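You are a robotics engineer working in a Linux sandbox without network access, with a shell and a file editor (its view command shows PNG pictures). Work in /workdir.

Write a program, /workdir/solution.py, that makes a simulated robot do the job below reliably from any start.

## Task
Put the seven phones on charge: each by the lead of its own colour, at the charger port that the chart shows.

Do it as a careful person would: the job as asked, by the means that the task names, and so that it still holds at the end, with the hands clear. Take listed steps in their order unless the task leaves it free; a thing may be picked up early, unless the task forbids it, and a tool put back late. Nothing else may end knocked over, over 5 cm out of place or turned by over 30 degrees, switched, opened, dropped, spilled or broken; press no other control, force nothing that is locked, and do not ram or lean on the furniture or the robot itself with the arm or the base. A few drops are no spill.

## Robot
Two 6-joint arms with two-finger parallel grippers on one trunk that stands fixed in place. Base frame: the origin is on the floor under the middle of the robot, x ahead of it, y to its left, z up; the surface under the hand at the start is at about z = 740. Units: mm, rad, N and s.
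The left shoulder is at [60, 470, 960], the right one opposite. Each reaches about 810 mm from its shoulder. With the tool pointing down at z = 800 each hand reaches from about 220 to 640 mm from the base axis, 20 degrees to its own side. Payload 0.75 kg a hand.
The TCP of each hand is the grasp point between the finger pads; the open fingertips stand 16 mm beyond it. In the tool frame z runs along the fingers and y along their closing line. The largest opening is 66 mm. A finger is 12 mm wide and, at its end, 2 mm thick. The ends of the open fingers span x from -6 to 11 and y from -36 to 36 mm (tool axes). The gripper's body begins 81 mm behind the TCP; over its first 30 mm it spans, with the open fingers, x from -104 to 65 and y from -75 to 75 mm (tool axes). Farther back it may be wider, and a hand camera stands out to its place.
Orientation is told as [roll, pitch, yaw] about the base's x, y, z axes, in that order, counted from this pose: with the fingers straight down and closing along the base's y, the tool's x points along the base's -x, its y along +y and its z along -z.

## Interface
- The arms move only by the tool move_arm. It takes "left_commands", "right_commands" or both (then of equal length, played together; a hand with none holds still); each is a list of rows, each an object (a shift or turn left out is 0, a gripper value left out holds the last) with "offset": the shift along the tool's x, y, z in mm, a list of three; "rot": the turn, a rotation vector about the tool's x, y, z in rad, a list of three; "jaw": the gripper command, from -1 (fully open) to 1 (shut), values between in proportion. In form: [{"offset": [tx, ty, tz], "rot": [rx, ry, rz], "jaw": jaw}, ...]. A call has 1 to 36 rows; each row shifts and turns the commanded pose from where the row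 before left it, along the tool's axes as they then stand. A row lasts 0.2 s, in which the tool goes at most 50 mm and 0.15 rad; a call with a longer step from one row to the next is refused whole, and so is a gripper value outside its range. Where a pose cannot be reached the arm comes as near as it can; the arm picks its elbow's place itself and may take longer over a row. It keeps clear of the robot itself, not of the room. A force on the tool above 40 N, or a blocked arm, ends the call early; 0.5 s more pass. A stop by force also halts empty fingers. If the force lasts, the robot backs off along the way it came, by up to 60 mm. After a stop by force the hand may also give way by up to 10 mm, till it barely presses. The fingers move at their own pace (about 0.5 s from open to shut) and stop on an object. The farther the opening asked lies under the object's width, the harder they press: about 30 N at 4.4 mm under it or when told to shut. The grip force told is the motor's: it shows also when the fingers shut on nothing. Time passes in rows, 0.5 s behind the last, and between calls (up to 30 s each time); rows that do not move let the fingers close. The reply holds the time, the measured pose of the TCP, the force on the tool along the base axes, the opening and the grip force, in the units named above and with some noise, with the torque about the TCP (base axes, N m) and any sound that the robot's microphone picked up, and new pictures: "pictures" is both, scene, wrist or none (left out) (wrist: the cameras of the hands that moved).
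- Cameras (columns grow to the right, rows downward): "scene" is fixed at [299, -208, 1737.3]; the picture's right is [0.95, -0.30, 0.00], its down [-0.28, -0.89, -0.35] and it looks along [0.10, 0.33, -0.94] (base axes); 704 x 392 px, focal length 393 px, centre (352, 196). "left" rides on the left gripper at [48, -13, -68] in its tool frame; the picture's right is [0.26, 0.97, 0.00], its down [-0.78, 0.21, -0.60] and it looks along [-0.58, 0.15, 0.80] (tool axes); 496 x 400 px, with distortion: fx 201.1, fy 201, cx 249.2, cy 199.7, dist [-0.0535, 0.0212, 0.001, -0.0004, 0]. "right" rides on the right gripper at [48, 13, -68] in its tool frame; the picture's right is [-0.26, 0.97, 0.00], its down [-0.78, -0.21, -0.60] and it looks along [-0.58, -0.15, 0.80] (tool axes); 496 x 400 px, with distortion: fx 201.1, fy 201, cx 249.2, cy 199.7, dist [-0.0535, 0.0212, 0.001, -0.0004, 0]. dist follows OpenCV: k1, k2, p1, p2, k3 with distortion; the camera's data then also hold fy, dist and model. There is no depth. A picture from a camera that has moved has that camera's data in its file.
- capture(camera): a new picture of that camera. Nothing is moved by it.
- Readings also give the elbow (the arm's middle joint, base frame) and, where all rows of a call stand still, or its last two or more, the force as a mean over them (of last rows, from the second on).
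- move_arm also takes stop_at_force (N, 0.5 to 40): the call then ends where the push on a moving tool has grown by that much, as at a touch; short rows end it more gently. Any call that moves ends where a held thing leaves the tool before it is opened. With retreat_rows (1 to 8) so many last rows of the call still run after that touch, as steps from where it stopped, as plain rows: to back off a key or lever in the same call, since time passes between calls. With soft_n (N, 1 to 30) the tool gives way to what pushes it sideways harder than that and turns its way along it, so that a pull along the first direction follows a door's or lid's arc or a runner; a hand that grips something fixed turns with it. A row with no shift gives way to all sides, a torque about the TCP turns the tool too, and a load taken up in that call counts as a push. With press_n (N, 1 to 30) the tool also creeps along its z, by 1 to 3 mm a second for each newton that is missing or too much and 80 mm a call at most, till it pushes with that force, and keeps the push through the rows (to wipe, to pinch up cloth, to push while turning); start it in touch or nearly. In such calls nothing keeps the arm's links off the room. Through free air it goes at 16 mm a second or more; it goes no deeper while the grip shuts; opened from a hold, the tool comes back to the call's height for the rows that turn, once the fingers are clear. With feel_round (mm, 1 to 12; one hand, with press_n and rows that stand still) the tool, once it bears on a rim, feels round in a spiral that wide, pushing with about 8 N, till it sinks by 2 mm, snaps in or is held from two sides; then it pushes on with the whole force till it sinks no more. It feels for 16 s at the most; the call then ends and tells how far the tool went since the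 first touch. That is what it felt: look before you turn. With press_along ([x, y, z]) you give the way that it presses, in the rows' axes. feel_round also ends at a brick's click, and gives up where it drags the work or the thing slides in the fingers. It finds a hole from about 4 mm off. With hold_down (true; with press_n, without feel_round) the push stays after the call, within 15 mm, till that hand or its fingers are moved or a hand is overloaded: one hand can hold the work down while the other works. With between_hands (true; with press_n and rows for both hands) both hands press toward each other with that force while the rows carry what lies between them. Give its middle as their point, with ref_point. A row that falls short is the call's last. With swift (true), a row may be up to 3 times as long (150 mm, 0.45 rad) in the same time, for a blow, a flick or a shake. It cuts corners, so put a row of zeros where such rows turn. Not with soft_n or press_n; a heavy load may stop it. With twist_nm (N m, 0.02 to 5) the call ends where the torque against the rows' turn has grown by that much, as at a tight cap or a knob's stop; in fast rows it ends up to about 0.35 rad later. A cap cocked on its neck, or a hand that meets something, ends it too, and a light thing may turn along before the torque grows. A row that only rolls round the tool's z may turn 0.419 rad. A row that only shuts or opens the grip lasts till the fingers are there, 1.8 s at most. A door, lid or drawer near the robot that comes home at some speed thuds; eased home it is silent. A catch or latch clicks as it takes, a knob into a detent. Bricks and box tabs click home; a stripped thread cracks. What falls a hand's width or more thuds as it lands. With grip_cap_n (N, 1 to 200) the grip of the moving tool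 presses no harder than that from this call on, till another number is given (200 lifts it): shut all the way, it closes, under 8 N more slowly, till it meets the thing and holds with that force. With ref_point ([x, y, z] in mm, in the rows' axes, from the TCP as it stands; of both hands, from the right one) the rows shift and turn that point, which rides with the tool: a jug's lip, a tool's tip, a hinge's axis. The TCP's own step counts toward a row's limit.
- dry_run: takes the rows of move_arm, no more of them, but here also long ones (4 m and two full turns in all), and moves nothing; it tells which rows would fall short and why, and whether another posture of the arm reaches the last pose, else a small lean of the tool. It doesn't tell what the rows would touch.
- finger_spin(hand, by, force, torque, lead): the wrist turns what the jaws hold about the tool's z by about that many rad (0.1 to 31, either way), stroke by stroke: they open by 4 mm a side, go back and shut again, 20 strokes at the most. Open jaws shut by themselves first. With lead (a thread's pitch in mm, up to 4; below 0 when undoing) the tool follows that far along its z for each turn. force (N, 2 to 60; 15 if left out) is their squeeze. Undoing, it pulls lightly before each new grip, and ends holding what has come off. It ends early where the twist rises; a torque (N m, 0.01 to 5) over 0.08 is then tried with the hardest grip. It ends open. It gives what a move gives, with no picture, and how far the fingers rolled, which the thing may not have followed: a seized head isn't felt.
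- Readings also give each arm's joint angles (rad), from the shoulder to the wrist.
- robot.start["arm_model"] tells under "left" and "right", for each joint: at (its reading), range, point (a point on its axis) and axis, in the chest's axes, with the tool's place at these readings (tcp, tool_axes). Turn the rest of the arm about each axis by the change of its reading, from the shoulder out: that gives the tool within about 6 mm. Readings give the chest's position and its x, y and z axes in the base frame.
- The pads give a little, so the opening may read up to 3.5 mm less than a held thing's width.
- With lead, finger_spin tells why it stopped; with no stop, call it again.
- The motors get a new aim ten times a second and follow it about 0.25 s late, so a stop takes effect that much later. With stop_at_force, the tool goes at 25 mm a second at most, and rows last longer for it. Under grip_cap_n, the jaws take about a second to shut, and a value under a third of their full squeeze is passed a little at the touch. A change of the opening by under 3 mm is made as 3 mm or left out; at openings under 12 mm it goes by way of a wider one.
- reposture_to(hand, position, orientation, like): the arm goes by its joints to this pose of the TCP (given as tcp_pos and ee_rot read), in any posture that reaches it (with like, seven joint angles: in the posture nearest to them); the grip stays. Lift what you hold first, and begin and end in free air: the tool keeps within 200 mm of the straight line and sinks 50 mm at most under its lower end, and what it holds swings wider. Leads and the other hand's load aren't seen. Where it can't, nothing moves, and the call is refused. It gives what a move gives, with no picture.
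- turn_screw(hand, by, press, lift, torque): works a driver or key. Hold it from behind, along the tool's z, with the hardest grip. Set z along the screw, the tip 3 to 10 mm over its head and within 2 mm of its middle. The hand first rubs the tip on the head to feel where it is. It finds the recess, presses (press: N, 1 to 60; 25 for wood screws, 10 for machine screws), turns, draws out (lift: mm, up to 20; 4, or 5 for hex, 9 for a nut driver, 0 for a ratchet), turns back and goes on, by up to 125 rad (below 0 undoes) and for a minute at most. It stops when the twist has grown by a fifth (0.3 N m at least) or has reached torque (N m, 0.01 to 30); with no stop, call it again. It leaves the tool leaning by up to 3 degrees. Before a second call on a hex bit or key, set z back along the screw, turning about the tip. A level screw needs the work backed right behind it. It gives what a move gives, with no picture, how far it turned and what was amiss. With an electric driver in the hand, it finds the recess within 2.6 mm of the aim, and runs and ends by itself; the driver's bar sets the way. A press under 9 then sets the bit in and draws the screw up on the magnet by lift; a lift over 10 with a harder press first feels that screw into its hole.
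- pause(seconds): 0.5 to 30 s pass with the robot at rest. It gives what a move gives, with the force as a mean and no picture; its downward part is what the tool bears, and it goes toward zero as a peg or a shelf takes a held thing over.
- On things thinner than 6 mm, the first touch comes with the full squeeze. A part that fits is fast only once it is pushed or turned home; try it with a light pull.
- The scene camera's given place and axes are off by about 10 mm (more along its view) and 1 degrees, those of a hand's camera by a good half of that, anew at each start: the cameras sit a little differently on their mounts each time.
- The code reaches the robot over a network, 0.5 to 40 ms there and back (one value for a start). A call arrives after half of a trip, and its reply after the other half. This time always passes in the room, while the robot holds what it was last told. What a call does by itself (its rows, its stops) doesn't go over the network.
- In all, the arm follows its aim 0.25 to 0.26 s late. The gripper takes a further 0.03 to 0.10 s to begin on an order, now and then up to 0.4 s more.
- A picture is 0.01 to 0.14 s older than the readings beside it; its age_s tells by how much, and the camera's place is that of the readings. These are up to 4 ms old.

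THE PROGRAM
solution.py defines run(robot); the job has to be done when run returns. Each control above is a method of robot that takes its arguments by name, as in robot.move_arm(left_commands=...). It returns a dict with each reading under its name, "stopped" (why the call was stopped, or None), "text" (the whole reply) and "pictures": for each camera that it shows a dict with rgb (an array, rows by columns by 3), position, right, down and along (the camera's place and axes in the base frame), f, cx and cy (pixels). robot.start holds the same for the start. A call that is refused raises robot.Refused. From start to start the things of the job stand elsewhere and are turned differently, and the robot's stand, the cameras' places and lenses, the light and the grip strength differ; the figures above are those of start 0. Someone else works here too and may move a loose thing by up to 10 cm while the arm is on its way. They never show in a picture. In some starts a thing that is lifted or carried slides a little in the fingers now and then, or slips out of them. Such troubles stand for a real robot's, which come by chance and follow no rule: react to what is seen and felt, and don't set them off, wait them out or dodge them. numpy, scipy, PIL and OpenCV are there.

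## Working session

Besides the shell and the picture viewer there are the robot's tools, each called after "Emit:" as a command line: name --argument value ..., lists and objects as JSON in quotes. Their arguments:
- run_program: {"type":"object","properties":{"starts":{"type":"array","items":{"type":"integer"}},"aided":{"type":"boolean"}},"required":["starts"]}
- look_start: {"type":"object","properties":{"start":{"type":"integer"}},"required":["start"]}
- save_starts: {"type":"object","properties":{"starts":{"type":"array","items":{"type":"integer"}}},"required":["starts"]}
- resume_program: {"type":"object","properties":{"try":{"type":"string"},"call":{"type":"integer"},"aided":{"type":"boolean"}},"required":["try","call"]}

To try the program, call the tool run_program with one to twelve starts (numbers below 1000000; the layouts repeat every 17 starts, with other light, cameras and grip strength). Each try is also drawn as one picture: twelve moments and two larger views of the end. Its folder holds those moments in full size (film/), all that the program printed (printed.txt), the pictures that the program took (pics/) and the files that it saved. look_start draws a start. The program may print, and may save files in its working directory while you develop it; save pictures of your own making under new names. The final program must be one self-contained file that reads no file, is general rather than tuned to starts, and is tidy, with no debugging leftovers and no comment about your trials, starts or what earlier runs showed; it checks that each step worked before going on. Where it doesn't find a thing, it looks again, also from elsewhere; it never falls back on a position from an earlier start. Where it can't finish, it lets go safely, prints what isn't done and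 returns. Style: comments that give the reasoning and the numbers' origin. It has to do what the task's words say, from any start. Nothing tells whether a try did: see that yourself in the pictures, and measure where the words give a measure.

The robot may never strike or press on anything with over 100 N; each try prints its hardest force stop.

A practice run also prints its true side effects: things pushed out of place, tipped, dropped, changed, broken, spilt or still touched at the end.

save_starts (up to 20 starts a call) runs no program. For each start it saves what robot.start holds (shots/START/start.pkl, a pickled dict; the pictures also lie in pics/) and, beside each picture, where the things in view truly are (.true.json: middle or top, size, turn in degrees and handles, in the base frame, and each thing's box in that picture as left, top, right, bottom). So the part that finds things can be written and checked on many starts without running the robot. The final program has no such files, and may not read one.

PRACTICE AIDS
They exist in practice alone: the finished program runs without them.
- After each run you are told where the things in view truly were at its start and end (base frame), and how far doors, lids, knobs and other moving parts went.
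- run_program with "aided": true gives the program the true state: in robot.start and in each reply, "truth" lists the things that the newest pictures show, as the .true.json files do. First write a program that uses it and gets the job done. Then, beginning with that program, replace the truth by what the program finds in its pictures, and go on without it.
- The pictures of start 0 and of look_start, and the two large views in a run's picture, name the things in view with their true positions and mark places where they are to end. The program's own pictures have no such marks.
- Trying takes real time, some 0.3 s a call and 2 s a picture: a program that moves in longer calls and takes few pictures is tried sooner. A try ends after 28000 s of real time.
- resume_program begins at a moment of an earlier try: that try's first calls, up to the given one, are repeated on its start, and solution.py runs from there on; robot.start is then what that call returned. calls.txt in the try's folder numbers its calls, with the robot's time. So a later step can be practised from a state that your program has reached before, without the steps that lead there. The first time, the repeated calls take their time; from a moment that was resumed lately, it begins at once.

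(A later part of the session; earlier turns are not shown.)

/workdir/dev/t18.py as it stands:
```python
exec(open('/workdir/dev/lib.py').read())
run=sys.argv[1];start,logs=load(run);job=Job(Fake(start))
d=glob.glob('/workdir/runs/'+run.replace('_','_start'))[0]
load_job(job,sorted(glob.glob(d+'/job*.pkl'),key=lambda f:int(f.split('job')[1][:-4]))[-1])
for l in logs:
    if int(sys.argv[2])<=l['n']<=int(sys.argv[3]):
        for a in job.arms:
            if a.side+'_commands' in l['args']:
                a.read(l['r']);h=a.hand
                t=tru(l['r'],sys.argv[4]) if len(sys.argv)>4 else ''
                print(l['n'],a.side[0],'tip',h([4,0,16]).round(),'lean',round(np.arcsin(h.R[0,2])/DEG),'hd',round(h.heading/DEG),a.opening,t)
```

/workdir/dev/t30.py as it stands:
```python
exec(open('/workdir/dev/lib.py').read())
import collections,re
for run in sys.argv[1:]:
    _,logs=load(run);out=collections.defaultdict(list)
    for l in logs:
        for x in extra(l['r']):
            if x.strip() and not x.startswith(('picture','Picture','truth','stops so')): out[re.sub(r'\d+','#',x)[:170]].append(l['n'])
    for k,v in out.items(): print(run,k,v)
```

```bash
cd /workdir && sed -n 285,425p src/f_job.py; cat src/g_run.py
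```

```text
            own |= (x < end.plug.tongue + 3) & (behind < (SLEEVE + 2 if len(way) else 35)) & (abs(y) < half)
        maps = {**self.leads, end.colour: self.leads[end.colour] * (1 - own)}
        if (wide := End(end.colour, WIDE)) in self.seated:
            # Right over a plug of its own colour, the cord from the port does not show.
            maps[end.colour][(abs(TABLE[..., 1] - self.mouths[wide][1]) < 2.1) & (TABLE[..., 0] > -56)] = 1
        return np.max([cover * (1 if len(self.loose(colour)) < 2 else 0.5) for colour, cover in maps.items()], 0)

    def hemmed(self, end, pose):
        """Whether lifting the plug would take along a cord that lies on it or comes between the fingers."""
        foreign, plug = self.foreign(end, pose), end.plug
        between = (under(foreign, pose, -38, 0, 0.5, plug.width / 2 + GAP + 1) > 0.6).sum()
        on_top = (under(foreign, pose, 2 - plug.length, -2, 0.5, plug.width / 2 - 2) > 0.3).sum()
        note('  hemmed', between, on_top)  #dev
        return max(between, on_top) > 16  # square mm: a piece of cord as long as it is thick

    def grips(self, plug, pose, foreign):
        """(ease, drawback, grip) for each way to take a plug or a spot of cord without striking anything firm."""
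        points, columns = np.r_[hand_points(plug.width + 2 * GAP), hand_points(plug.width - 4)], self.columns
        # Only upright fingers reach a cord on the table with their whole edge.
        backs, liked, span = ((0,), 0, 18) if plug is BARE else (BACKS, 30, 7)
        for back in backs:
            # A cord in the strips where the fingers come down would be pinched too.
            crowded = under(foreign, pose, -back - span, span - back, plug.width / 2 + 2, plug.width / 2 + GAP + 4).mean()
            for arm in self.arms:
                for lean in LEANS:
                    grip = Grip(arm, lean, back)
                    hand = hand_at(plug, pose, grip)
                    if clearance(hand(points) + 3 * Z, columns) > 2 and (ease := arm.ease(hand)) > 0:
                        drawback = 9 * span * crowded + abs(back - backs[0]) / 4 + abs(lean / DEG - liked) / 10
                        yield ease, drawback + self.chance.uniform(0, 0.3), grip

    def ease_at_mouth(self, end, grip):
        """Under 15 degrees of lean the fingers' front edges would meet the charger before the plug is home."""
        mouth = Pose(p=self.mouths[end])
        return grip.arm.ease(hand_at(end.plug, mouth, grip)) if grip.lean > 14 * DEG else -np.inf

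    def direct_grip(self, end, pose):
        """The best grip that takes the plug all the way into its mouth, or None."""
        options = [(min(ease, self.ease_at_mouth(end, grip), 14), drawback, grip)
                   for ease, drawback, grip in self.grips(end.plug, pose, self.foreign(end, pose))]
        best = max((option for option in options if option[0] > 0), key=lambda o: o[0] - o[1], default=None)
        note('  grip', best and (best[0], best[1], best[2].arm.side, best[2].lean / DEG, best[2].back))  #dev
        return best and best[2]

    def free_place(self, end, grip, near):
        """A bare place, not far off, where this grip can lay the plug and one grip can take it home."""
        onward = [other for other in (Grip(arm, lean, 15) for arm in self.arms for lean in LEANS)
                  if self.ease_at_mouth(end, other) > 0]
        # Any farther back, most of the cord would hang over the table's edge.
        places = np.mgrid[-180:-49:10, -320:321:10, 0:1].reshape(3, -1).T + end.plug.height / 2 * Z
        middles = places - end.plug.length / 2 * X
        crowded = sample(cv2.blur(self.foreign(end, self.seen[end]), (23, 29)), cells(middles - 5 * X))
        way = np.linalg.norm((places - near)[:, :2], axis=1)
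        snared = self.snared(end, middles)
        costs = 25 * crowded + 4 * snared + way / 90 + 10 * (way < 30)
        for other in set(self.loose(end.colour)) & self.seen.keys() - {end}:
            # Laid across its own lead's other leg, a plug twists the cord and is rolled over by it.
            apart = (places[:, 1] - self.seen[other].p[1]) * np.sign(near[1] - self.seen[other].p[1])
            costs += 3 * np.clip((30 - apart) / 20, 0, 1)
        for k in np.argsort(costs):
            place = Pose(p=places[k])
            if (grip.arm.ease(hand_at(end.plug, place, grip)) > 2
                    and any(other.arm.ease(hand_at(end.plug, place, other)) > 5 for other in onward)):
                note('  place', place.p, costs[k], crowded[k], snared[k], way[k])  #dev
                return place
        return None

    # ---- handling them

    def pick(self, end, pose, grip):
        plug, arm = end.plug, self.use(grip.arm)
        hand = hand_at(plug, pose, grip)
        arm.travel(hand.shifted(ROAM_Z * Z), opening=plug.width + 2 * GAP)
        for height, reach in ((50, 10), (16, 5)):
            arm.go(hand.shifted(height * Z), look=True)
            picture = arm.picture()
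            arm.locate(picture)
            fit = fit_plug(picture, arm.camera, *end, pose, spread(4, 4, 2, 5 * DEG, 5 * DEG, 6 * DEG), reach)
            note('  aim', fit.share, len(fit.seated), fit.pose.minus(pose) * SC, fit.pose.p)  #dev
            snap(picture, arm.camera, plug, fit.pose)  #dev
            if not shows(picture, arm.camera, *end, fit.pose) or np.linalg.norm(fit.pose.p - pose.p) > 15:
                self.doubted.append((end, middle_of(end, pose)))
                raise Trouble("the plug is not where it was seen")
            if fit.share > 0.45:
                self.seen[end] = pose = fit.pose
                hand = hand_at(plug, pose, grip)
        self.grasp(end, pose, grip)
        if not self.hold.lie:
            self.doubted += 2 * [(end, middle_of(end, pose))]
            self.let_go()
            raise Trouble("the fingers shut on something else than the plug alone")

    def grasp(self, end, pose, grip):
        """From just above: down in short steps, each correcting the last, and shut."""
        arm, hand = grip.arm, hand_at(end.plug, pose, grip)
        for height, gain in ((8, 0.9), (4, 0.6), (0.7, 0.4)):
            arm.nudge((hand.p + height * Z - arm.hand.p) * [gain, gain, 1])
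            note('  down', height, arm.hand.minus(hand) * SC, arm.force)  #dev
        arm.grip(0)
        note('  shut', arm.opening, arm.reply[arm.side + '_grasp_force'], arm.hand.minus(hand) * SC)  #dev
        # The fingers centre and square the plug, and leave the rest of its pose as it was.
        square = hand.inv() @ Pose(turn(pose.heading * Z), pose.p)
        self.hold = Hold(end, grip, square.moved((arm.hand.inv() @ pose).minus(square) * [1, 0, 1, 0, 1, 0]))

    def let_go(self):
        if self.hold.home:
            self.seated.add(self.hold.end)
            self.seen[self.hold.end] = Pose(p=self.mouths[self.hold.end])
        arm, plug, self.hold = self.hold.arm, self.hold.plug, None
        arm.grip(plug.width + 2 * GAP)
        arm.nudge(-45 * arm.hand.R[:, 2], pace=15)
        arm.rise()

    def put_down(self, place):
        hold = self.hold
        # A low carry disturbs other leads least, but the loops of plugged ones stand off the table.
        way = np.linspace(hold.tip, place.p, 30)
        loops = cv2.dilate(self.foreign(hold.end), np.ones((31, 31)))
        height = CARRY_Z if sample(loops, cells(way)).max() > 0.6 or clearance(way, self.columns) < 15 else 22
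        hold.lift(self.columns, height)
        # A plug that stands on its side tips over when it is let go leaning by more than 30 degrees.
        roll = self.chance.choice([-42, 42]) * DEG * hold.askew
        note('  lay', hold.lie, height, roll)  #dev
        hold.lay_down(place, height, roll)
        self.seen[hold.end] = place
        self.let_go()

    def shift(self, end, pose):
        """Lays a plug that is in the way, turned away or on the other hand's side where it can be taken."""
        options = sorted(self.grips(end.plug, pose, self.foreign(end, pose)), key=lambda o: o[1] - min(o[0], 14))
        for _, _, grip in options[:12]:
            if place := self.free_place(end, grip, pose.p):
                # Cords may have moved since that part of the table was last seen.
                self.overlook(place.p * [1, 1, 0], 200)
                place = self.free_place(end, grip, pose.p) or place
                note('  shift', grip.arm.side, grip.lean / DEG, grip.back)  #dev
                self.pick(end, pose, grip)
                self.drags[end] = 0
                return self.put_down(place)
        self.drag(end, pose)



def run(robot):
    robot = Spy(robot)  #dev
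    job = Job(robot)
    try:
        if RESUME: load_job(job, RESUME)  #dev
        else: job.prepare()  #dev
        #final job.prepare()
        job.work()
    except Trouble as trouble:
        print(f"Giving up: {trouble}.")
        job.recover()
    finally: dump(robot.start)  #dev
    for arm in job.arms:
        try:
            job.park(arm)
        except Trouble as trouble:
            print(f"While parking, {trouble}.")
    left = [f"the {plug.name} {colour} plug" for colour in COLOURS for plug in (WIDE, NARROW)
            if End(colour, plug) not in job.seated]
    print("Not plugged in: " + ", ".join(left) + "." if left else "All seven phones are on charge.")
```

```bash
cd /workdir && cat src/d_arm.py
```

```text
# ---------------------------------------------------------------- the arms

DOWN = np.diag([-1.0, 1.0, -1.0])  # the tool's axes with the fingers straight down
JOINTS = [0, 1, 3, 4, 5, 6]  # the third of the seven readings belongs to no joint


def aim(point, lean, heading=0.0):
    """A hand pose whose fingers lean forward from straight down and face along `heading`."""
    return Pose(turn(heading * Z) @ turn(-lean * Y) @ DOWN, point)


class Chain:
    """One arm's kinematics, from the robot's own model."""

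    def __init__(self, start, side):
        model = start["arm_model"][side]
        chest = np.array(start["chest position"])
        self.at = np.array(model["at"])[JOINTS]
        self.limits = np.array(model["range"])[JOINTS]
        self.points = np.array(model["point"])[JOINTS] + chest
        self.axes = unit(np.array(model["axis"])[JOINTS])
        self.tool = Pose(Rotation.from_matrix(np.array(model["tool_axes"]).T).as_matrix(), model["tcp"] + chest)

    def forward(self, q):
        """Tool pose and its Jacobian."""
        link, points, axes = Pose(), [], []
        for point, axis, R in zip(self.points, self.axes, turn(self.axes * (q - self.at)[:, None])):
            points.append(link(point))
            axes.append(link.R @ axis)
            link = link @ Pose(R, point - R @ point)
        tool = link @ self.tool
        return tool, np.vstack([np.cross(axes, tool.p - np.array(points)).T, np.array(axes).T])

    def solve(self, pose, q):
        """Joint angles near q that give this pose, or None."""
        q = np.array(q, float)
        for _ in range(40):
            tool, J = self.forward(q)
            step = np.linalg.lstsq(J, pose.minus(tool), rcond=None)[0]
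            if abs(step).max() < 1e-6:
                return q
            q += step * min(1, 0.4 / abs(step).max())
        return None

    def posture(self, pose):
        """The one set of joint angles for this pose with the elbow up and the wrist bent its usual way."""
        away = pose.p - self.points[0]
        turned = self.axes[0, 2] * np.arctan2(away[1], away[0])
        q = self.solve(pose, [turned, 0.6, 1.6, -0.5, 0.8, turned + 0.5])
        if q is not None and np.sin(q[4]) < 0:
            q = self.solve(pose, q * [1, 1, 1, 1, -1, 1] + [0, 0, 0, np.pi, 0, np.pi])
        if q is None:
            return None
        q = (q + np.pi) % (2 * np.pi) - np.pi
        return q if ((q > self.limits[:, 0] + 0.02) & (q < self.limits[:, 1] - 0.02)).all() else None


class Arm:
    """Moves one hand in the station's frame and learns, from every picture, where it truly is.

    A Kalman filter holds the station's place in the base frame (x, y, z, yaw), the six joints'
    zero errors, what is left of the camera mount's error, and a small local error (gear play)
    that fades as the hand moves on.
    """
    STATIC = np.r_[100, 100, 4, 0.2, np.array([1.2, 0.6, 0.6, 3.5, 2, 3.5]) * DEG, [0.7] * 3, [0.3 * DEG] * 3]
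    LOCAL = np.r_[[0.5] * 3, [0.15 * DEG] * 3]
    STIFFNESS = 1e3 * np.array([76, 220, 232, 58, 120, 20])  # N mm per rad, from torque and lag in a push

    def __init__(self, robot, side):
        self.robot, self.side = robot, side
        self.sign = 1 if side == "left" else -1
        self.chain = Chain(robot.start, side)
        self.mount = nominal_mount(side)
        self.state = np.r_[500.0, 100.0, TABLE_Z, np.zeros(19)]  # a rough middle of the table
        self.doubt = np.diag(np.r_[self.STATIC, self.LOCAL] ** 2)
        self.q = self.wood = None
        self.snaps = self.pops = 0  # plugs heard to latch and to come out while this arm moved
        self.read(robot.start)
        self.command = self.told

    def read(self, reply):
        def own(name):
            return np.array(reply[f"{self.side}_{name}"], float)
        self.told = Pose(Rotation.from_euler("xyz", own("ee_rot")).as_matrix() @ DOWN, own("tcp_pos"))
        # Joint readings come in steps of 0.1 degree, 1 mm at the hand; the pose reads ten times finer.
        coarse = own("joint angles")[JOINTS]
        tool, J = self.chain.forward(coarse)
        weighted = J.T @ spread([0.05] * 3, [0.03 * DEG] * 3)
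        q = coarse + np.linalg.solve(weighted @ J + spread([0.1 * DEG] * 6), weighted @ self.told.minus(tool))
        if self.q is not None:
            keep = np.r_[np.ones(16), np.full(6, np.exp(-abs(q - self.q).sum() / 0.3))]
            self.state *= keep
            self.doubt = self.doubt * np.outer(keep, keep) + np.diag(np.r_[np.zeros(16), self.LOCAL ** 2] * (1 - keep ** 2))
        self.q, self.reply = q, reply
        self.opening, self.force = float(own("opening")), own("force")
        self.snaps += (reply.get("heard") or "").count("snap")
        self.pops += (reply.get("heard") or "").count("pop")

    @staticmethod
    def station_in_base(state):
        return Pose(turn(state[3] * Z), state[:3])

    def in_base(self, vector):
        return turn(self.state[3] * Z) @ vector

    def camera_at(self, q, state):
        tool = self.chain.forward(q + state[4:10])[0]
        return (self.station_in_base(state).inv() @ tool @ self.mount.moved(state[10:16])).moved(state[16:])

    @property
    def camera(self):
        return self.camera_at(self.q, self.state)

    @property
    def hand(self):
        return self.camera @ self.mount.inv()

    def joints_for(self, hand):
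        """The readings at which the fingers would truly have this pose, or None."""
        camera = (hand @ self.mount).moved(-self.state[16:])
        q = self.chain.posture(self.station_in_base(self.state) @ camera @ self.mount.moved(self.state[10:16]).inv())
        return None if q is None else q - self.state[4:10]

    # ---- seeing

    def picture(self):
        picture = Picture(self.reply["pictures"][self.side])
        picture.fingers = finger_mask(picture, self.mount, self.opening)
        self.wood = wood_in(picture) if self.wood is None else self.wood
        picture.balanced = (picture.rgb * WOOD / self.wood).astype(np.float32)
        return picture

    def camera_slopes(self):
        camera = self.camera
        return slopes(lambda step: self.camera_at(self.q, self.state + step).minus(camera), len(self.state))

    def learn(self, fit):
        """Takes in a measured camera pose."""
        before = self.state
        noise = np.linalg.inv(fit.information + spread([1e3] * 3, [10] * 3))
        for _ in range(3):
            H = self.camera_slopes()
            gain = self.doubt @ H.T @ np.linalg.inv(H @ self.doubt @ H.T + noise)
            self.state = before + gain @ (fit.pose.minus(self.camera) + H @ (self.state - before))
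        self.doubt = self.doubt - gain @ H @ self.doubt

    def locate(self, picture, afresh=False, covered=0):
        """Matches the station to the picture and learns from it. Returns the fit, or None."""
        hidden = cv2.dilate(picture.fingers | covered, np.ones((7, 7)))

        def usable(camera, edges, uv):
            return ~behind_charger(camera.p, edges.points) & (sample(hidden, uv) == 0)

        H = self.camera_slopes()
        doubt = H @ self.doubt @ H.T
        if afresh:
            guesses = search_station(picture, self.told @ self.mount, hidden)
            prior = spread([20] * 3, [3 * DEG] * 3)
        else:
            draws = np.random.default_rng(0).multivariate_normal(np.zeros(6), doubt, 12)
            guesses = [self.camera] + [self.camera.moved(1.5 * draw) for draw in draws]
            prior = np.linalg.inv(9 * doubt)
        fits = []
        for guess in guesses:
            fits.append(fit_edges([(picture, picture.value, STATION, usable)], guess, prior, (5, 4, 3, 2, 2, 1.5, 1.5)))
            if fits[-1].share > 0.8 and not afresh:
                break
        # A right match seats over 80 % of the edges that leads do not cover, a wrong one under half.
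        fit = max(fits, key=lambda f: len(f.seated), default=None)
        if fit is None or fit.share < 0.55 or len(fit.seated) < 25:
            return None
        self.learn(fit)
        return fit

    # ---- moving

    def rows_to(self, pose, pace=35.0, count=1):
        """Rows that take the command straight to this base-frame pose at `pace` mm a row."""
        start, change, rows = self.command, pose.minus(self.command), []
        count = max(count, int(np.ceil(max(np.linalg.norm(change[:3]) / pace, np.linalg.norm(change[3:]) / 0.12))))
        for k in range(1, count + 1):
            # The robot keeps only tenths of a millimetre of a row, so the rest is carried on.
            step = self.command.inv() @ start.moved(change * k / count)
            offset, rot = step.p.round(1), turn_vector(step.R).round(3)
            rows.append({"offset": offset.tolist(), "rot": rot.tolist()})
            self.command = self.command @ Pose(turn(rot), offset)
        return rows

    def play(self, rows, look, **options):
        for first in range(0, len(rows), 36):
            if look and first + 36 >= len(rows):
                options["pictures"] = "wrist"
            try:
                self.read(self.robot.move_arm(**{f"{self.side}_commands": rows[first:first + 36]}, **options))
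                stop = self.reply["stopped"]
            except self.robot.Refused as refusal:
                stop = refusal
            if stop:
                self.command = self.told
                raise Trouble(stop)

    def finish(self, rows, opening=None, look=False, **options):
        """Plays the rows, with the fingers going to `opening` on the way, and comes to rest."""
        # A picture is older than its readings, so the arm must stand still before it is taken.
        rows = rows + [{}, {}]
        if opening is not None:
            rows[0]["jaw"] = 1 - opening / 33
        self.play(rows, look, **options)

    def needs(self, hand):
        q = self.joints_for(hand)
        if q is None:
            raise Trouble(f"the {self.side} hand cannot reach {hand.p.round()}")
        return q

    def go(self, hand, pace=20.0, **more):
        """Straight to this hand pose."""
        self.finish(self.rows_to(self.chain.forward(self.needs(hand))[0], pace), **more)
        self.check_arrival()

    def check_arrival(self):
        # Near its own body the robot stops short without saying so, and takes further rows from there.
        if np.linalg.norm(self.command.p - self.told.p) > 35:
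            self.command = self.told
            raise Trouble(f"the {self.side} hand stopped short")

    def swing(self, q, **more):
        """To these joint angles by the joints, which never folds the wrist through its dead point."""
        start = self.chain.solve(self.command, self.q)
        start = self.q if start is None else start
        goal = self.chain.forward(q)[0].p
        count = int(max(abs(q - start).max() / 0.12, np.linalg.norm(goal - self.command.p) / 32)) + 1
        floor, rows = min(goal[2], self.command.p[2]), []
        for k in range(1, count + 1):
            # The joints' way is an arc, which must not sag toward the table.
            pose = self.chain.forward(start + (q - start) * k / count)[0]
            rows += self.rows_to(pose.shifted(max(floor - pose.p[2], 0) * Z), 45.0)
        self.finish(rows, **more)
        self.check_arrival()

    def travel(self, hand, **more):
        self.swing(self.needs(hand), **more)

    def nudge(self, shift, pace=10.0, **more):
        """Shifts the command, and so keeps what earlier nudges did against the joints' friction."""
        self.finish(self.rows_to(self.command.shifted(self.in_base(shift)), pace, 2), **more)

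    def rise(self):
        """Up to where the fingertips pass 25 mm over the phones."""
        if self.hand.p[2] < 100:
            self.nudge((105 - self.hand.p[2]) * Z, pace=20)

    def grip(self, opening, look=False):
        self.finish([{}], opening, look)

    def ease(self, hand):
        """Degrees to spare at this pose before the wrist's dead point, a joint's stop or a straight elbow."""
        q = self.joints_for(hand)
        if q is None:
            return -np.inf
        # Dry runs tell that the robot's stand stops a low hand where its camera comes to x = 200.
        tool = self.chain.forward(q)[0]
        if tool(self.mount.p)[0] < 215 and tool.p[2] < TABLE_Z + 85:
            return -np.inf
        stops = np.minimum(q - self.chain.limits[:, 0], self.chain.limits[:, 1] - q).min()
        return min(q[4] - 8 * DEG, 2 * (stops - 2 * DEG), (q[2] - 30 * DEG) / 2, (130 * DEG - abs(q[3])) / 3) / DEG

    def give(self, point, force):
        """How far the command must lie beyond the hand (base frame) to push with `force` at its `point`."""
        tool, J = self.chain.forward(self.q)
        force = self.in_base(force)
        return J @ (J.T @ np.r_[force, np.cross(tool.R @ point, force)] / self.STIFFNESS)


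class Trouble(Exception):
    """A step did not work out."""
```

```bash
cd /workdir && cat src/c_plugs.py; cat dev/devbase.py
```

```text
# ---------------------------------------------------------------- colours and plugs

# The leads' colours in a picture that is balanced so that the table's wood reads WOOD.
WOOD = np.array([200.0, 165.0, 110.0])
COLOURS = {"red": (200, 64, 60), "white": (237, 237, 237), "green": (76, 156, 88), "yellow": (226, 192, 62),
           "blue": (68, 108, 195), "purple": (135, 88, 174), "orange": (228, 116, 58)}


def tint(rgb):
    """Place on the colour wheel, the same in light and shade."""
    r, g, b = np.moveaxis(np.asarray(rgb, np.float32), -1, 0)
    return np.stack([r - g, (r + g - 2 * b) / 3 ** 0.5], -1) / (r + g + b + 10)[..., None]


def wood_in(picture):
    """The table's colour in this picture, or None if little of it shows."""
    r, g, b = picture.rgb.reshape(-1, 3).T
    wood = (r > 1.08 * g) & (r < 1.4 * g) & (g > 1.2 * b) & (g < 2 * b) & (b > 40) & (r < 250)
    return np.median(picture.rgb.reshape(-1, 3)[wood], 0) if wood.mean() > 0.1 else None


def likeness(picture, colour):
    """From -1 to 1: how surely each pixel has this colour."""
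    if colour not in picture.likeness:
        here = tint(picture.balanced)

        # Sheen pales a colour and shade deepens it, so each is a stretch of a ray on the wheel.
        def distance(rgb, palest=0.72, deepest=1.5):
            ray = tint(rgb)
            depth = np.clip(here @ ray / (ray @ ray + 1e-6), palest, deepest)
            return np.hypot(here[..., 0] - depth * ray[0], here[..., 1] - depth * ray[1])

        rivals = [distance(rgb) for name, rgb in COLOURS.items() if name != colour] + [distance(WOOD, 0.85, 1.2)]
        margin = np.min(rivals, 0) - distance(COLOURS[colour])
        # Black things have any tint, and bare metal has that of white.
        lit = (picture.balanced.max(-1) / max(COLOURS[colour]) - (0.45 if colour == "white" else 0.25)) / 0.1
        picture.likeness[colour] = np.clip(np.minimum(margin / 0.05, lit), -1, 1).astype(np.float32)
    return picture.likeness[colour]


def lead_likeness(picture, colour):
    """The same, less what only passes for this lead: bare tongues, and other leads' rims blurred into the wood."""
    like = likeness(picture, colour).copy()
    rims = {"orange": ["red"], "purple": ["blue"], "white": ["blue", "purple", "green"], "yellow": ["green"]}
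    for other in rims.get(colour, []):
        like[cv2.dilate(likeness(picture, other), np.ones((5, 5))) > np.maximum(like - 0.9, -0.3)] = -1
    if colour == "white":
        _, labels, boxes, _ = cv2.connectedComponentsWithStats((like > 0).astype(np.uint8))
        like[(boxes[:, 2:4].max(1) < 18)[labels]] = -1
    return like


# A plug's frame: the origin is where the tongue leaves the body, x runs out along the tongue.
# The bodies are boxes with rounded edges; sizes in mm as measured in pictures.
Plug = namedtuple("Plug", "name length width height tongue tip_width tip_height")
WIDE = Plug("wide", 27.3, 16.4, 8.75, 9.0, 12.0, 2.7)
NARROW = Plug("narrow", 25.5, 12.7, 8.0, 6.5, 8.3, 0.7)
BARE = Plug("bare", 0.0, 4.0, 4.0, 0.0, 0.0, 0.0)  # a spot on the cord, for taking hold there
ROOT, TIP = 1, 2  # tags of the edges where the tongue comes into view and where it ends
ROUNDING, SLEEVE, CORD = 1.15, 10.0, 390.0  # edge radius; lengths of the cord's sleeves and of the cord


def corners(low, high):
    return np.array([[x, y, z] for x in (low[0], high[0]) for y in (low[1], high[1]) for z in (low[2], high[2])], float)


def body_corners(plug, grown=0.0):
    half = np.array([0, plug.width / 2, plug.height / 2]) + grown
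    return corners(-half - plug.length * X, half)


def plug_outline(plug, eye, without=None):
    """The outline as seen from `eye` (plug frame), less where the cord crosses it and less one tag."""
    edges, axes = Edges(), np.eye(3)
    half = np.array([plug.length, plug.width, plug.height]) / 2 - ROUNDING
    for a, b, c in ((0, 1, 2), (1, 2, 0), (2, 0, 1)):
        for s, t in ((1, 1), (1, -1), (-1, 1), (-1, -1)):
            core = s * half[b] * axes[b] + t * half[c] * axes[c] - plug.length / 2 * X
            view = (eye - core) * (1 - axes[a])
            lean = ROUNDING / max(np.linalg.norm(view), ROUNDING)
            for side in (1, -1):
                out = lean * unit(view) + side * np.sqrt(1 - lean ** 2) * np.cross(axes[a], unit(view))
                if out[b] * s > 0 and out[c] * t > 0:
                    middle, reach = core + ROUNDING * out, (half[a] - 0.3) * axes[a]
                    edges.line(middle - reach, middle + reach, -out, int(2 * half[a]))
    tip, half = np.array([plug.tongue, 0, plug.tip_height / 2]), plug.tip_width / 2
    # Seen flatly from behind, the body hides the whole tongue.
    sight = tip + (eye - tip) * (plug.height / 2 - tip[2]) / max(eye[2] - tip[2], 1)
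    if sight[0] > 0.7:
        edges.tags[(edges.points[:, 0] > -ROUNDING) & (abs(edges.points[:, 1] - sight[1]) < half)] = ROOT
        edges.line(tip - 0.9 * half * Y, tip + 0.9 * half * Y, -X, int(2 * half), tag=TIP)
    rays = unit(eye - edges.points)
    cord = np.outer(np.linspace(-plug.length - SLEEVE - 10, -plug.length - 1, 12), X)
    apart = np.linalg.norm(np.cross(cord[:, None] - edges.points, rays), axis=2).min(0)
    edges.rows = edges.rows[(apart > 4) & (edges.tags != without)]
    return edges


def fit_plug(picture, camera, colour, plug, guess, prior, reach=4.0, hidden=None):
    """Refines a plug's pose in the frame that `camera` is given in."""
    hidden = cv2.dilate(picture.fingers if hidden is None else hidden, np.ones((3, 3)), iterations=2)

    def eye(pose):
        return pose.inv() @ camera

    def usable(_camera, _edges, uv):
        return sample(hidden, uv) == 0

    # The colour's likeness pulls in from afar; the picture's own edges are then more exact.
    like = 50 * cv2.GaussianBlur(likeness(picture, colour), (0, 0), 1)
    fits = []
    # A bright tongue passes for part of a white body, a dull one does not; both are tried.
    for vague, exact in ((TIP, None), (ROOT, None)) if colour == "white" else ((TIP, TIP),):
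        pose = guess
        for image, reaches, without in ((like, (reach, reach), vague), (like, (3, 2), vague),
                                        (picture.balanced, (1.5, 1.5, 1.2), exact)):
            views = [(picture, image, plug_outline(plug, eye(pose).p, without), usable)]
            fit = fit_edges(views, guess, prior, reaches, pose, eye, faint=6.0, bloom=0.15)
            pose = fit.pose
        fits.append(fit)
    return max(fits, key=lambda fit: fit.share)


class Sighting(namedtuple("Sighting", "score plug pose")):
    @property
    def middle(self):
        return self.pose(-self.plug.length / 2 * X)


def match_body(patch, colour, slant):
    """Score and pose of a plug's middle in a top view of likeness, 1 px to the mm, about its centre."""
    plug = Plug("either", *(np.add(WIDE[1:], NARROW[1:]) / 2))
    matches = []
    for heading in np.arange(0, 360, 10) * DEG:
        pose = Pose(turn(heading * Z)) @ Pose(p=plug.length / 2 * X)

        def shape(points):
            flat = pose(points)[:, :2] - points[:, 2:] * slant
            hull = cv2.convexHull(np.round(8 * (flat[:, ::-1] + 45)).astype(np.int32))
            return cv2.fillConvexPoly(np.zeros((91, 91), np.uint8), hull, 1, shift=3) > 0

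        body, rim = shape(body_corners(plug, -1.0)), shape(body_corners(plug, 3.0))
        # The cord tells the back from the front.
        cord = shape(corners([-plug.length - SLEEVE - 5, -1, -1], [-plug.length, 1, 1])) & ~body
        rim &= ~shape(body_corners(plug, 1.0)) & ~shape(corners([-plug.length - SLEEVE, -4, -3], [0, 4, 3]))
        if colour == "white":
            rim &= ~shape(corners([0, -6, -2], [plug.tongue, 6, 2]))
        kernel = 0.45 * body / body.sum() - 0.4 * rim / rim.sum() + 0.15 * cord / max(cord.sum(), 1)
        score = cv2.matchTemplate(patch, kernel.astype(np.float32), cv2.TM_CCORR)
        i, j = np.unravel_index(np.argmax(score), score.shape)
        matches.append((float(score[i, j]), Pose(pose.R, [i - 15, j - 15, 0])))
    return max(matches, key=lambda match: match[0])


def table_view(picture, camera, points, steep):
    """Pixels of points on the table, and which of them show, at an elevation whose sine is over `steep`."""
    uv = picture.pixels(camera.inv()(points))
    rays = camera.p - points
    return uv, (picture.inside(uv) & (sample(picture.fingers, uv) == 0) & (unit(rays)[..., 2] > steep)
                & (np.linalg.norm(rays, axis=-1) < 380) & ~on_station(camera.p, points))


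def shows(picture, camera, colour, plug, pose):
    """Whether the plug's colour fills most of what should show of its top."""
    top = np.mgrid[2 - plug.length:-2:10j, -4:4:5j, 3:4].reshape(3, -1).T
    uv = picture.pixels(camera.inv()(pose(top)))
    uv = uv[picture.inside(uv) & (sample(picture.fingers, uv) == 0)]
    return len(uv) > 0 and (sample(likeness(picture, colour), uv) > 0).mean() > 0.4


def spot_plugs(picture, camera, colour, kinds, around, level, covered):
    """Plugs of this colour within 170 mm of `around`, best first, on the table or the charger's top."""
    low = around - 170
    x, y = np.mgrid[:340, :340]
    ground = np.stack([x + low[0], y + low[1], np.full(x.shape, level + 4.0)], -1)
    # Flatter than 20 degrees, or from afar, a plug is too few pixels to judge.
    uv, seen = table_view(picture, camera, ground, steep=0.33)
    seen &= sample(covered, uv) == 0
    if level:
        seen &= (ground[..., 0] > -25) & (abs(ground[..., 1]) < CHARGER_HALF + 15)
    like = np.pad(sample(likeness(picture, colour), uv) * seen, 70)
    # Cords are 4 mm thick and vanish under this opening; bodies do not.
    lumps = cv2.morphologyEx((like > 0).astype(np.uint8), cv2.MORPH_OPEN, cv2.getStructuringElement(2, (9, 9)))
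    sightings = []
    for _ in range(8):
        if not lumps.any():
            break
        i, j = np.unravel_index(np.argmax(cv2.blur(lumps.astype(np.float32), (15, 15)) * lumps), lumps.shape)
        middle = np.array([low[0] + i - 70, low[1] + j - 70, level + 4.0])
        ray = camera.p - middle
        score, match = match_body(like[i - 60:i + 61, j - 60:j + 61], colour, ray[:2] / ray[2])
        cv2.circle(lumps, (int(j), int(i)), 12, 0, -1)
        cv2.circle(lumps, (int(j + match.p[1]), int(i + match.p[0])), 20, 0, -1)
        if score > 0.55:
            # Colour bleeds too much to tell the two kinds apart; their edges do it.
            fits = {plug: fit_plug(picture, camera, colour, plug, match.shifted(middle) @ Pose(p=plug.length / 2 * X),
                                   spread(3, 3, 1, 3 * DEG, 3 * DEG, 10 * DEG)) for plug in kinds}
            plug = max(fits, key=lambda kind: fits[kind].share)
            sightings.append(Sighting((score + fits[plug].share) / 2, plug, fits[plug].pose))
    # One body also matches, less well, when it is taken the wrong way round or half off.
    sightings.sort(key=lambda sighting: -sighting.score)
    return [one for k, one in enumerate(sightings) if one.score > 0.55
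            and all(np.linalg.norm(one.middle - better.middle) > 14 for better in sightings[:k])]


def trace_cord(picture, camera, colour, start, headings):
    """The way of a cord over the table, in 5 mm steps, from a point on it for as far as it shows.

    A beam search keeps the smooth ways that stay on the cord's colour; so it goes straight on at crossings.
    """
    # A step on the cord gains 1, one on bare wood loses 0.7, and one where it may be hidden loses little.
    hidden = picture.fingers | (np.max([likeness(picture, other) for other in COLOURS], 0) > 0)
    gains = np.clip(lead_likeness(picture, colour) + 0.3, np.where(hidden, -0.1, -0.7), 1).astype(np.float32)
    gains[[0, -1]] = gains[:, [0, -1]] = -0.1
    start = camera.p + (start - camera.p) * (camera.p[2] - 2) / (camera.p[2] - start[2])
    bends = np.arange(-24, 25, 8) * DEG
    paths, scores = np.tile(start, (len(headings), 1, 1)), np.zeros(len(headings))
    best = 0, paths[0]
    for _ in range(int(CORD / 5)):
        parent = np.repeat(np.arange(len(paths)), len(bends))
        headings = (headings[:, None] + bends).ravel()
        heads = paths[parent, -1] + 5 * np.c_[np.cos(headings), np.sin(headings), 0 * headings]
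        walked = (np.linalg.norm(paths[parent] - heads[:, None], axis=2) < 4).any(1)
        gain = np.where(walked, -0.5, sample(gains, picture.pixels(camera.inv()(heads))))
        scores = scores[parent] + gain - 2 * np.resize(bends, len(heads)) ** 2
        ranked = np.argsort(-scores)
        _, firsts = np.unique(np.c_[heads[:, :2] / 2, headings / 0.2][ranked].round(), axis=0, return_index=True)
        keep = ranked[np.sort(firsts)[:300]]
        paths = np.concatenate([paths[parent[keep]], heads[keep, None]], 1)
        headings, scores = headings[keep], scores[keep]
        if scores[0] > best[0]:
            best = scores[0], paths[0]
    return best[1]


import pickle, time, os, sys, gzip
np.set_printoptions(suppress=True, linewidth=200, precision=2, legacy='1.25')
SC=np.r_[1,1,1,57.3,57.3,57.3]
RESUME=None;CAP=1000;OVERVIEW=False;DBG=[];LOG=[];SNAPS=[];NOTE=[];CALL=[0]
class Spy:
    """records every call"""
    def __init__(s,robot): s.robot=robot;s.start=robot.start;s.Refused=robot.Refused;s.n=0
    def __getattr__(s,name):
        f=getattr(s.robot,name)
        def g(**k):
            r=f(**k);s.n+=1;CALL[0]=s.n
            LOG.append(dict(n=s.n,name=name,args=k,r=dict(r,pictures={c:{a:b for a,b in p.items() if a!='rgb'} for c,p in r['pictures'].items()})));return r
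        return g
def fmt(x):
    if isinstance(x,(float,np.floating)): return '%.2f'%x
    if isinstance(x,tuple): return '('+' '.join(fmt(y) for y in x)+')'
    return str(x)
def note(*a):
    with open('notes.txt','a') as f: f.write('#%d '%CALL[0]+' '.join(fmt(x) for x in a)+'\n')
def show(pic,cam,items,sc=3,box=None):
    im=cv2.resize(pic.rgb[:,:,::-1],None,fx=sc,fy=sc,interpolation=cv2.INTER_CUBIC).clip(0,255).astype(np.uint8)
    for plug,pose in items:
        e=plug_outline(plug,(pose.inv()@cam).p);uv=pic.pixels(cam.inv()(pose(e.points)))
        for u in uv[::2]: cv2.circle(im,(int((u[0]+.5)*sc),int((u[1]+.5)*sc)),1,(255,255,0) if plug is WIDE else (255,0,255),-1)
        u=pic.pixels(cam.inv()(pose([plug.tongue,0,0])));cv2.circle(im,(int((u[0]+.5)*sc),int((u[1]+.5)*sc)),1,(0,0,255),-1)
    if box:
        u=pic.pixels(cam.inv()(items[0][1]([-8,0,0])));im=cv2.getRectSubPix(im,(box*sc,box*sc),(float(u[0]*sc),float(u[1]*sc)))
    return im[::-1,::-1].copy()
def snap(pic,cam,plug,pose):
    os.makedirs('snaps',exist_ok=True);im=show(pic,cam,[(plug,pose)],3,100);cv2.putText(im,str(CALL[0]),(3,14),0,.5,(255,255,255),1)
    SNAPS.append(0);cv2.imwrite('snaps/%04d_%d.png'%(CALL[0],len(SNAPS)),im)
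def save_job(job,name=None):
    k=lambda e:(e.colour,e.plug.name)
    pickle.dump(dict(arms={a.side:dict(state=a.state,doubt=a.doubt,wood=a.wood,mount=(a.mount.R,a.mount.p),command=(a.command.R,a.command.p)) for a in job.arms},
      parked=[a.side for a in job.parked],seen={k(e):(v.R,v.p) for e,v in job.seen.items()},seated=[k(e) for e in job.seated],unlatched=[k(e) for e in job.unlatched],popped={k(e):v for e,v in job.popped.items()},drags={k(e):v for e,v in job.drags.items()},
      mouths={k(e):v for e,v in job.mouths.items()},current=job.current,latched=sum(a.snaps-a.pops for a in job.arms),leads={c:(10*v).astype(np.uint8) for c,v in job.leads.items()}),gzip.open(name or 'job%d.pkl'%CALL[0],'wb',1))
def load_job(job,name):
    d=pickle.load((gzip.open if open(name,'rb').read(2)==b'\x1f\x8b' else open)(name,'rb'));E=lambda k:End(k[0],{'wide':WIDE,'narrow':NARROW}[k[1]])
    for a in job.arms:
        v=d['arms'][a.side];a.state=v['state'];a.doubt=v['doubt'];a.wood=v['wood'];a.mount=Pose(*v['mount']);a.command=Pose(*v['command'])
    job.parked={a for a in job.arms if a.side in d['parked']}
    job.seen={E(k):Pose(*v) for k,v in d['seen'].items()};job.seated={E(k) for k in d['seated']};job.unlatched={E(k) for k in d.get('unlatched',())}
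    for a in job.arms: a.snaps=a.pops=0
    job.arms[0].snaps=d.get('latched',len(job.seated))
    job.popped=Counter({E(k):v for k,v in d.get('popped',{}).items()});job.drags=Counter({E(k):v for k,v in d.get('drags',{}).items()})
    job.mouths={E(k):v for k,v in d['mouths'].items()};job.current=d.get('current');job.leads={c:np.where(v==3,.1,v/10).astype(np.float32) for c,v in d.get('leads',job.leads).items()}
def dump(start=None):
    pickle.dump((start,LOG),open('log.pkl','wb'))
def tru(r,name):
    for t in r.get('truth') or []:
        if t['name']==name: return t['centre'],t['yaw'],t['tilt']
def extra(r):
    return [l for l in r['text'].split('\n') if not l.startswith(('left','right','chest','clock'))]
PORTS=dict(red=2,white=1,green=5,yellow=3,blue=4,purple=7,orange=6);SLOTS=dict(zip('red white green yellow blue purple orange'.split(),range(7)))
def ortho(pic,cam,z=4.0,sc=1.5,box=(110,-290,330,-330)):
    x,y=np.meshgrid(np.arange(box[0],box[1],-1/sc),np.arange(box[2],box[3],-1/sc),indexing='ij')
    uv=pic.pixels(cam.inv()(np.stack([x,y,np.full_like(x,z)],-1)))
    ok=pic.inside(uv)&(sample(pic.fingers,uv)==0)
    return (sample(pic.rgb,uv)*ok[...,None])[:,:,::-1].clip(0,255).astype(np.uint8)
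def overview(job,y=0,label=''):
    if not OVERVIEW: return
    arm,pic=job.overlook(np.array([-150.,y,0]),300)
    im=ortho(pic,arm.camera);cv2.putText(im,'%d %s'%(CALL[0],label),(3,20),0,.7,(255,255,255),2)
    os.makedirs('over',exist_ok=True);cv2.imwrite('over/%04d.png'%CALL[0],im)
MOS={}
def mosaic(arm,p,first,last):
    x,y=np.meshgrid(np.arange(110,-290,-1.),np.arange(450,-450,-1.),indexing='ij');P=np.stack([x,y,np.full_like(x,3)],-1)
    if first: MOS.update(im=np.zeros(x.shape+(3,),np.float32),best=np.zeros(x.shape))
    uv=p.pixels(arm.camera.inv()(P));ok=p.inside(uv)&(sample(p.fingers,uv)==0)
    q=ok/np.linalg.norm(P-arm.camera.p,axis=-1);m=q>MOS['best'];MOS['im'][m]=sample(p.balanced,uv)[m];MOS['best'][m]=q[m]
    if last:
        im=MOS['im'][:,:,::-1].clip(0,255).astype(np.uint8).copy();cv2.putText(im,str(CALL[0]),(3,390),0,.8,(255,255,255),2)
        os.makedirs('mos',exist_ok=True);cv2.imwrite('mos/%04d.png'%CALL[0],im)
def traced(pic,cam,way):
    im=ortho(pic,cam,2).copy();cv2.putText(im,'%d trace'%CALL[0],(3,20),0,.7,(255,255,255),2)
    for q in way: cv2.circle(im,(int((330-q[1])*1.5),int((110-q[0])*1.5)),1,(0,0,0),-1)
    os.makedirs('over',exist_ok=True);cv2.imwrite('over/%04d.png'%CALL[0],im)
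```

```bash
cd /workdir && python3 dev/t18.py 024_16 0 2000 "narrow red plug" | head -60; python3 dev/t30.py 024_16 | head -50; grep -n "=====" runs/024_start16/notes.txt | cut -c1-80 | head -60
```

```text
1 l tip [-213.  360.  245.] lean 1 hd -1 65.9 ([355.0, 249.0, 744.0], -116.0, 90)
2 r tip [-146. -237.  101.] lean -17 hd 3 65.9 ([355.0, 249.0, 744.0], -116.0, 90)
3 r tip [-146. -238.  100.] lean -17 hd 3 34.0 ([355.0, 249.0, 744.0], -116.0, 90)
4 r tip [-84. -79. 165.] lean 45 hd 3 65.9 ([355.0, 249.0, 744.0], -116.0, 90)
5 r tip [ -55. -127.  114.] lean 34 hd 0 65.9 ([355.0, 249.0, 744.0], -116.0, 90)
6 r tip [ -31. -180.   93.] lean 19 hd 0 65.9 ([355.0, 249.0, 744.0], -116.0, 90)
7 r tip [ -83. -208.   76.] lean 13 hd 20 65.9 ([355.0, 249.0, 744.0], -116.0, 90)
8 r tip [-76. -93.  75.] lean 33 hd -15 65.9 ([355.0, 249.0, 744.0], -116.0, 90)
9 r tip [ -69. -129.   44.] lean 34 hd 0 65.9 ([355.0, 249.0, 744.0], -116.0, 90)
10 r tip [ -69. -133.   85.] lean 34 hd -1 65.9 ([355.0, 249.0, 744.0], -116.0, 90)
11 r tip [-213. -545.  244.] lean 1 hd 3 65.9 ([355.0, 249.0, 744.0], -116.0, 90)
12 l tip [-122.  313.   95.] lean -18 hd -2 65.9 ([355.0, 249.0, 744.0], -116.0, 90)
13 l tip [-121.  312.   95.] lean -18 hd -2 34.0 ([355.0, 249.0, 744.0], -116.0, 90)
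14 l tip [-87.  48. 154.] lean 43 hd -3 65.9 ([355.0, 249.0, 744.0], -116.0, 90)
15 l tip [-57.  75. 126.] lean 35 hd 0 65.9 ([355.0, 249.0, 744.0], -116.0, 90)
16 l tip [-29. 124.  98.] lean 20 hd 0 65.9 ([355.0, 249.0, 744.0], -116.0, 90)
17 l tip [-79. 151.  80.] lean 14 hd -20 65.9 ([355.0, 249.0, 744.0], -116.0, 90)
18 l tip [-72.  40.  77.] lean 34 hd 15 65.9 ([355.0, 249.0, 744.0], -116.0, 90)
19 l tip [-65.  73.  50.] lean 35 hd 0 65.9 ([355.0, 249.0, 744.0], -116.0, 90)
20 l tip [-66.  78.  85.] lean 34 hd 0 65.9 ([355.0, 249.0, 744.0], -116.0, 90)
21 l tip [-16. 341. 140.] lean -8 hd 0 65.9 ([355.0, 249.0, 744.0], -116.0, 90)
22 l tip [-143.  342.  140.] lean -8 hd 0 65.9 ([355.0, 249.0, 744.0], -116.0, 90)
23 l tip [-146.  127.  141.] lean -8 hd 0 65.9 ([355.0, 249.0, 744.0], -116.0, 90)
24 l tip [-16. 121. 144.] lean -8 hd 0 65.9 ([355.0, 249.0, 744.0], -116.0, 90)
25 l tip [-91. -95. 141.] lean 22 hd 0 65.9 ([355.0, 249.0, 744.0], -116.0, 90)
26 l tip [-165.  -93.  135.] lean 2 hd 1 65.9 ([355.0, 249.0, 744.0], -116.0, 90)
27 l tip [-211.  362.  243.] lean 2 hd -1 65.9 ([355.0, 249.0, 744.0], -116.0, 90)
28 r tip [-155. -341.  151.] lean -8 hd 0 65.9 ([355.0, 249.0, 744.0], -116.0, 90)
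29 r tip [ -24. -339.  148.] lean -9 hd -1 65.9 ([355.0, 249.0, 744.0], -116.0, 90)
30 r tip [-213. -545.  242.] lean 1 hd 3 65.9 ([355.0, 249.0, 744.0], -116.0, 90)
31 l tip [-33. 261.  83.] lean -8 hd 0 65.9 ([355.0, 249.0, 744.0], -116.0, 90)
32 l tip [-80. 254. 107.] lean -9 hd 0 65.9 ([355.0, 249.0, 744.0], -116.0, 90)
33 l tip [-77. 253.  83.] lean 9 hd -18 24.2 ([355.0, 249.0, 744.0], -116.0, 90)
34 l tip [-75. 253.  56.] lean 10 hd -18 24.2 ([355.0, 249.0, 744.0], -116.0, 90)
35 l tip [-75. 254.  21.] lean 10 hd -18 24.2 ([355.0, 249.0, 744.0], -116.0, 90)
36 l tip [-77. 253.   9.] lean 10 hd -18 24.2 ([355.0, 249.0, 744.0], -116.0, 90)
37 l tip [-78. 253.   5.] lean 10 hd -18 24.2 ([355.0, 249.0, 744.0], -116.0, 90)
38 l tip [-79. 252.   2.] lean 10 hd -18 24.2 ([355.0, 249.0, 744.0], -116.0, 90)
39 l tip [-79. 252.   2.] lean 10 hd -18 11.8 ([355.0, 249.0, 744.0], -116.0, 90)
40 l tip [-84. 254.   9.] lean 9 hd -18 11.8 ([355.0, 249.0, 744.0], -116.0, 90)
41 l tip [-133.  239.   21.] lean 10 hd 0 11.8 ([355.0, 249.0, 744.0], -116.0, 90)
42 l tip [-130.  238.   15.] lean 11 hd 0 11.8 ([355.0, 249.0, 744.0], -116.0, 90)
43 l tip [-130.  238.    2.] lean 11 hd 0 11.8 ([355.0, 249.0, 744.0], -116.0, 90)
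44 l tip [-131.  238.    2.] lean 11 hd 0 23.8 ([355.0, 249.0, 744.0], -116.0, 90)
45 l tip [-140.  239.   40.] lean 10 hd 1 23.8 ([355.0, 249.0, 744.0], -116.0, 90)
46 l tip [-145.  243.   85.] lean 9 hd 1 23.8 ([355.0, 249.0, 744.0], -116.0, 90)
47 l tip [-105.  202.   88.] lean -8 hd 0 65.5 ([355.0, 249.0, 744.0], -116.0, 90)
48 l tip [-136.  201.   85.] lean 13 hd -26 27.4 ([355.0, 249.0, 744.0], -116.0, 90)
49 l tip [-135.  199.   58.] lean 14 hd -26 27.4 ([355.0, 249.0, 744.0], -116.0, 90)
50 l tip [-134.  199.   22.] lean 14 hd -26 27.4 ([355.0, 249.0, 744.0], -116.0, 90)
51 l tip [-136.  199.    9.] lean 14 hd -27 27.4 ([355.0, 249.0, 744.0], -116.0, 90)
52 l tip [-136.  200.    6.] lean 14 hd -27 27.4 ([355.0, 249.0, 744.0], -116.0, 90)
53 l tip [-136.  201.    2.] lean 14 hd -26 27.4 ([355.0, 249.0, 744.0], -116.0, 90)
54 l tip [-135.  202.    2.] lean 14 hd -26 15.8 ([355.0, 249.0, 744.0], -116.0, 90)
55 l tip [-143.  208.   68.] lean 13 hd -26 15.8 ([355.0, 249.0, 744.0], -116.0, 90)
56 l tip [-61.  94.  78.] lean 13 hd 0 15.8 ([367.0, 244.0, 747.0], -38.0, 90)
57 l tip [-55.  92.  34.] lean 13 hd 0 15.8 ([353.0, 257.0, 745.0], -20.0, 89)
58 l tip [-42.  91.  21.] lean 13 hd 0 15.8 ([347.0, 260.0, 744.0], -12.0, 90)
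59 l tip [-37.  90.  20.] lean 13 hd 0 15.8 ([347.0, 260.0, 744.0], -12.0, 90)
60 l tip [-32.  92.  21.] lean 13 hd 0 15.8 ([347.0, 260.0, 744.0], -12.0, 90)
024_16 heard: snap [75, 113, 154, 217, 258, 291, 365, 396, 470, 507, 550, 582, 627, 663]
16:#20 ===== survey 5.92
32:#29 ===== room white narrow
46:#46 ===== red wide 18.09
79:#79 ===== red narrow 19.98
116:#116 ===== survey 21.62
130:#125 ===== white wide 30.09
161:#158 ===== white narrow 32.35
171:#175 ===== white narrow 37.18
181:#190 ===== white narrow 41.22
210:#220 ===== survey 43.60
222:#229 ===== green wide 50.90
254:#262 ===== green narrow 53.48
286:#294 ===== survey 55.51
296:#303 ===== room blue narrow
310:#319 ===== room blue wide
324:#335 ===== purple narrow 66.22
358:#369 ===== purple wide 68.18
388:#400 ===== survey 70.54
395:#410 ===== blue wide 76.67
403:#424 ===== blue wide 80.23
418:#440 ===== blue wide 82.97
450:#474 ===== blue narrow 85.29
485:#511 ===== survey 87.77
491:#521 ===== yellow narrow 92.65
523:#554 ===== yellow wide 95.42
554:#586 ===== survey 97.99
558:#595 ===== orange wide 102.28
592:#631 ===== orange narrow 104.48
626:#666 ===== survey 106.81Traceback (most recent call last):
  File "/workdir/dev/t18.py", line 11, in <module>
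    print(l['n'],a.side[0],'tip',h([4,0,16]).round(),'lean',round(np.arcsin(h.R[0,2])/DEG),'hd',round(h.heading/DEG),a.opening,t)
    ~~~~~^^^^^^^^^^^^^^^^^^^^^^^^^^^^^^^^^^^^^^^^^^^^^^^^^^^^^^^^^^^^^^^^^^^^^^^^^^^^^^^^^^^^^^^^^^^^^^^^^^^^^^^^^^^^^^^^^^^^^^^^
BrokenPipeError: [Errno 32] Broken pipe
```

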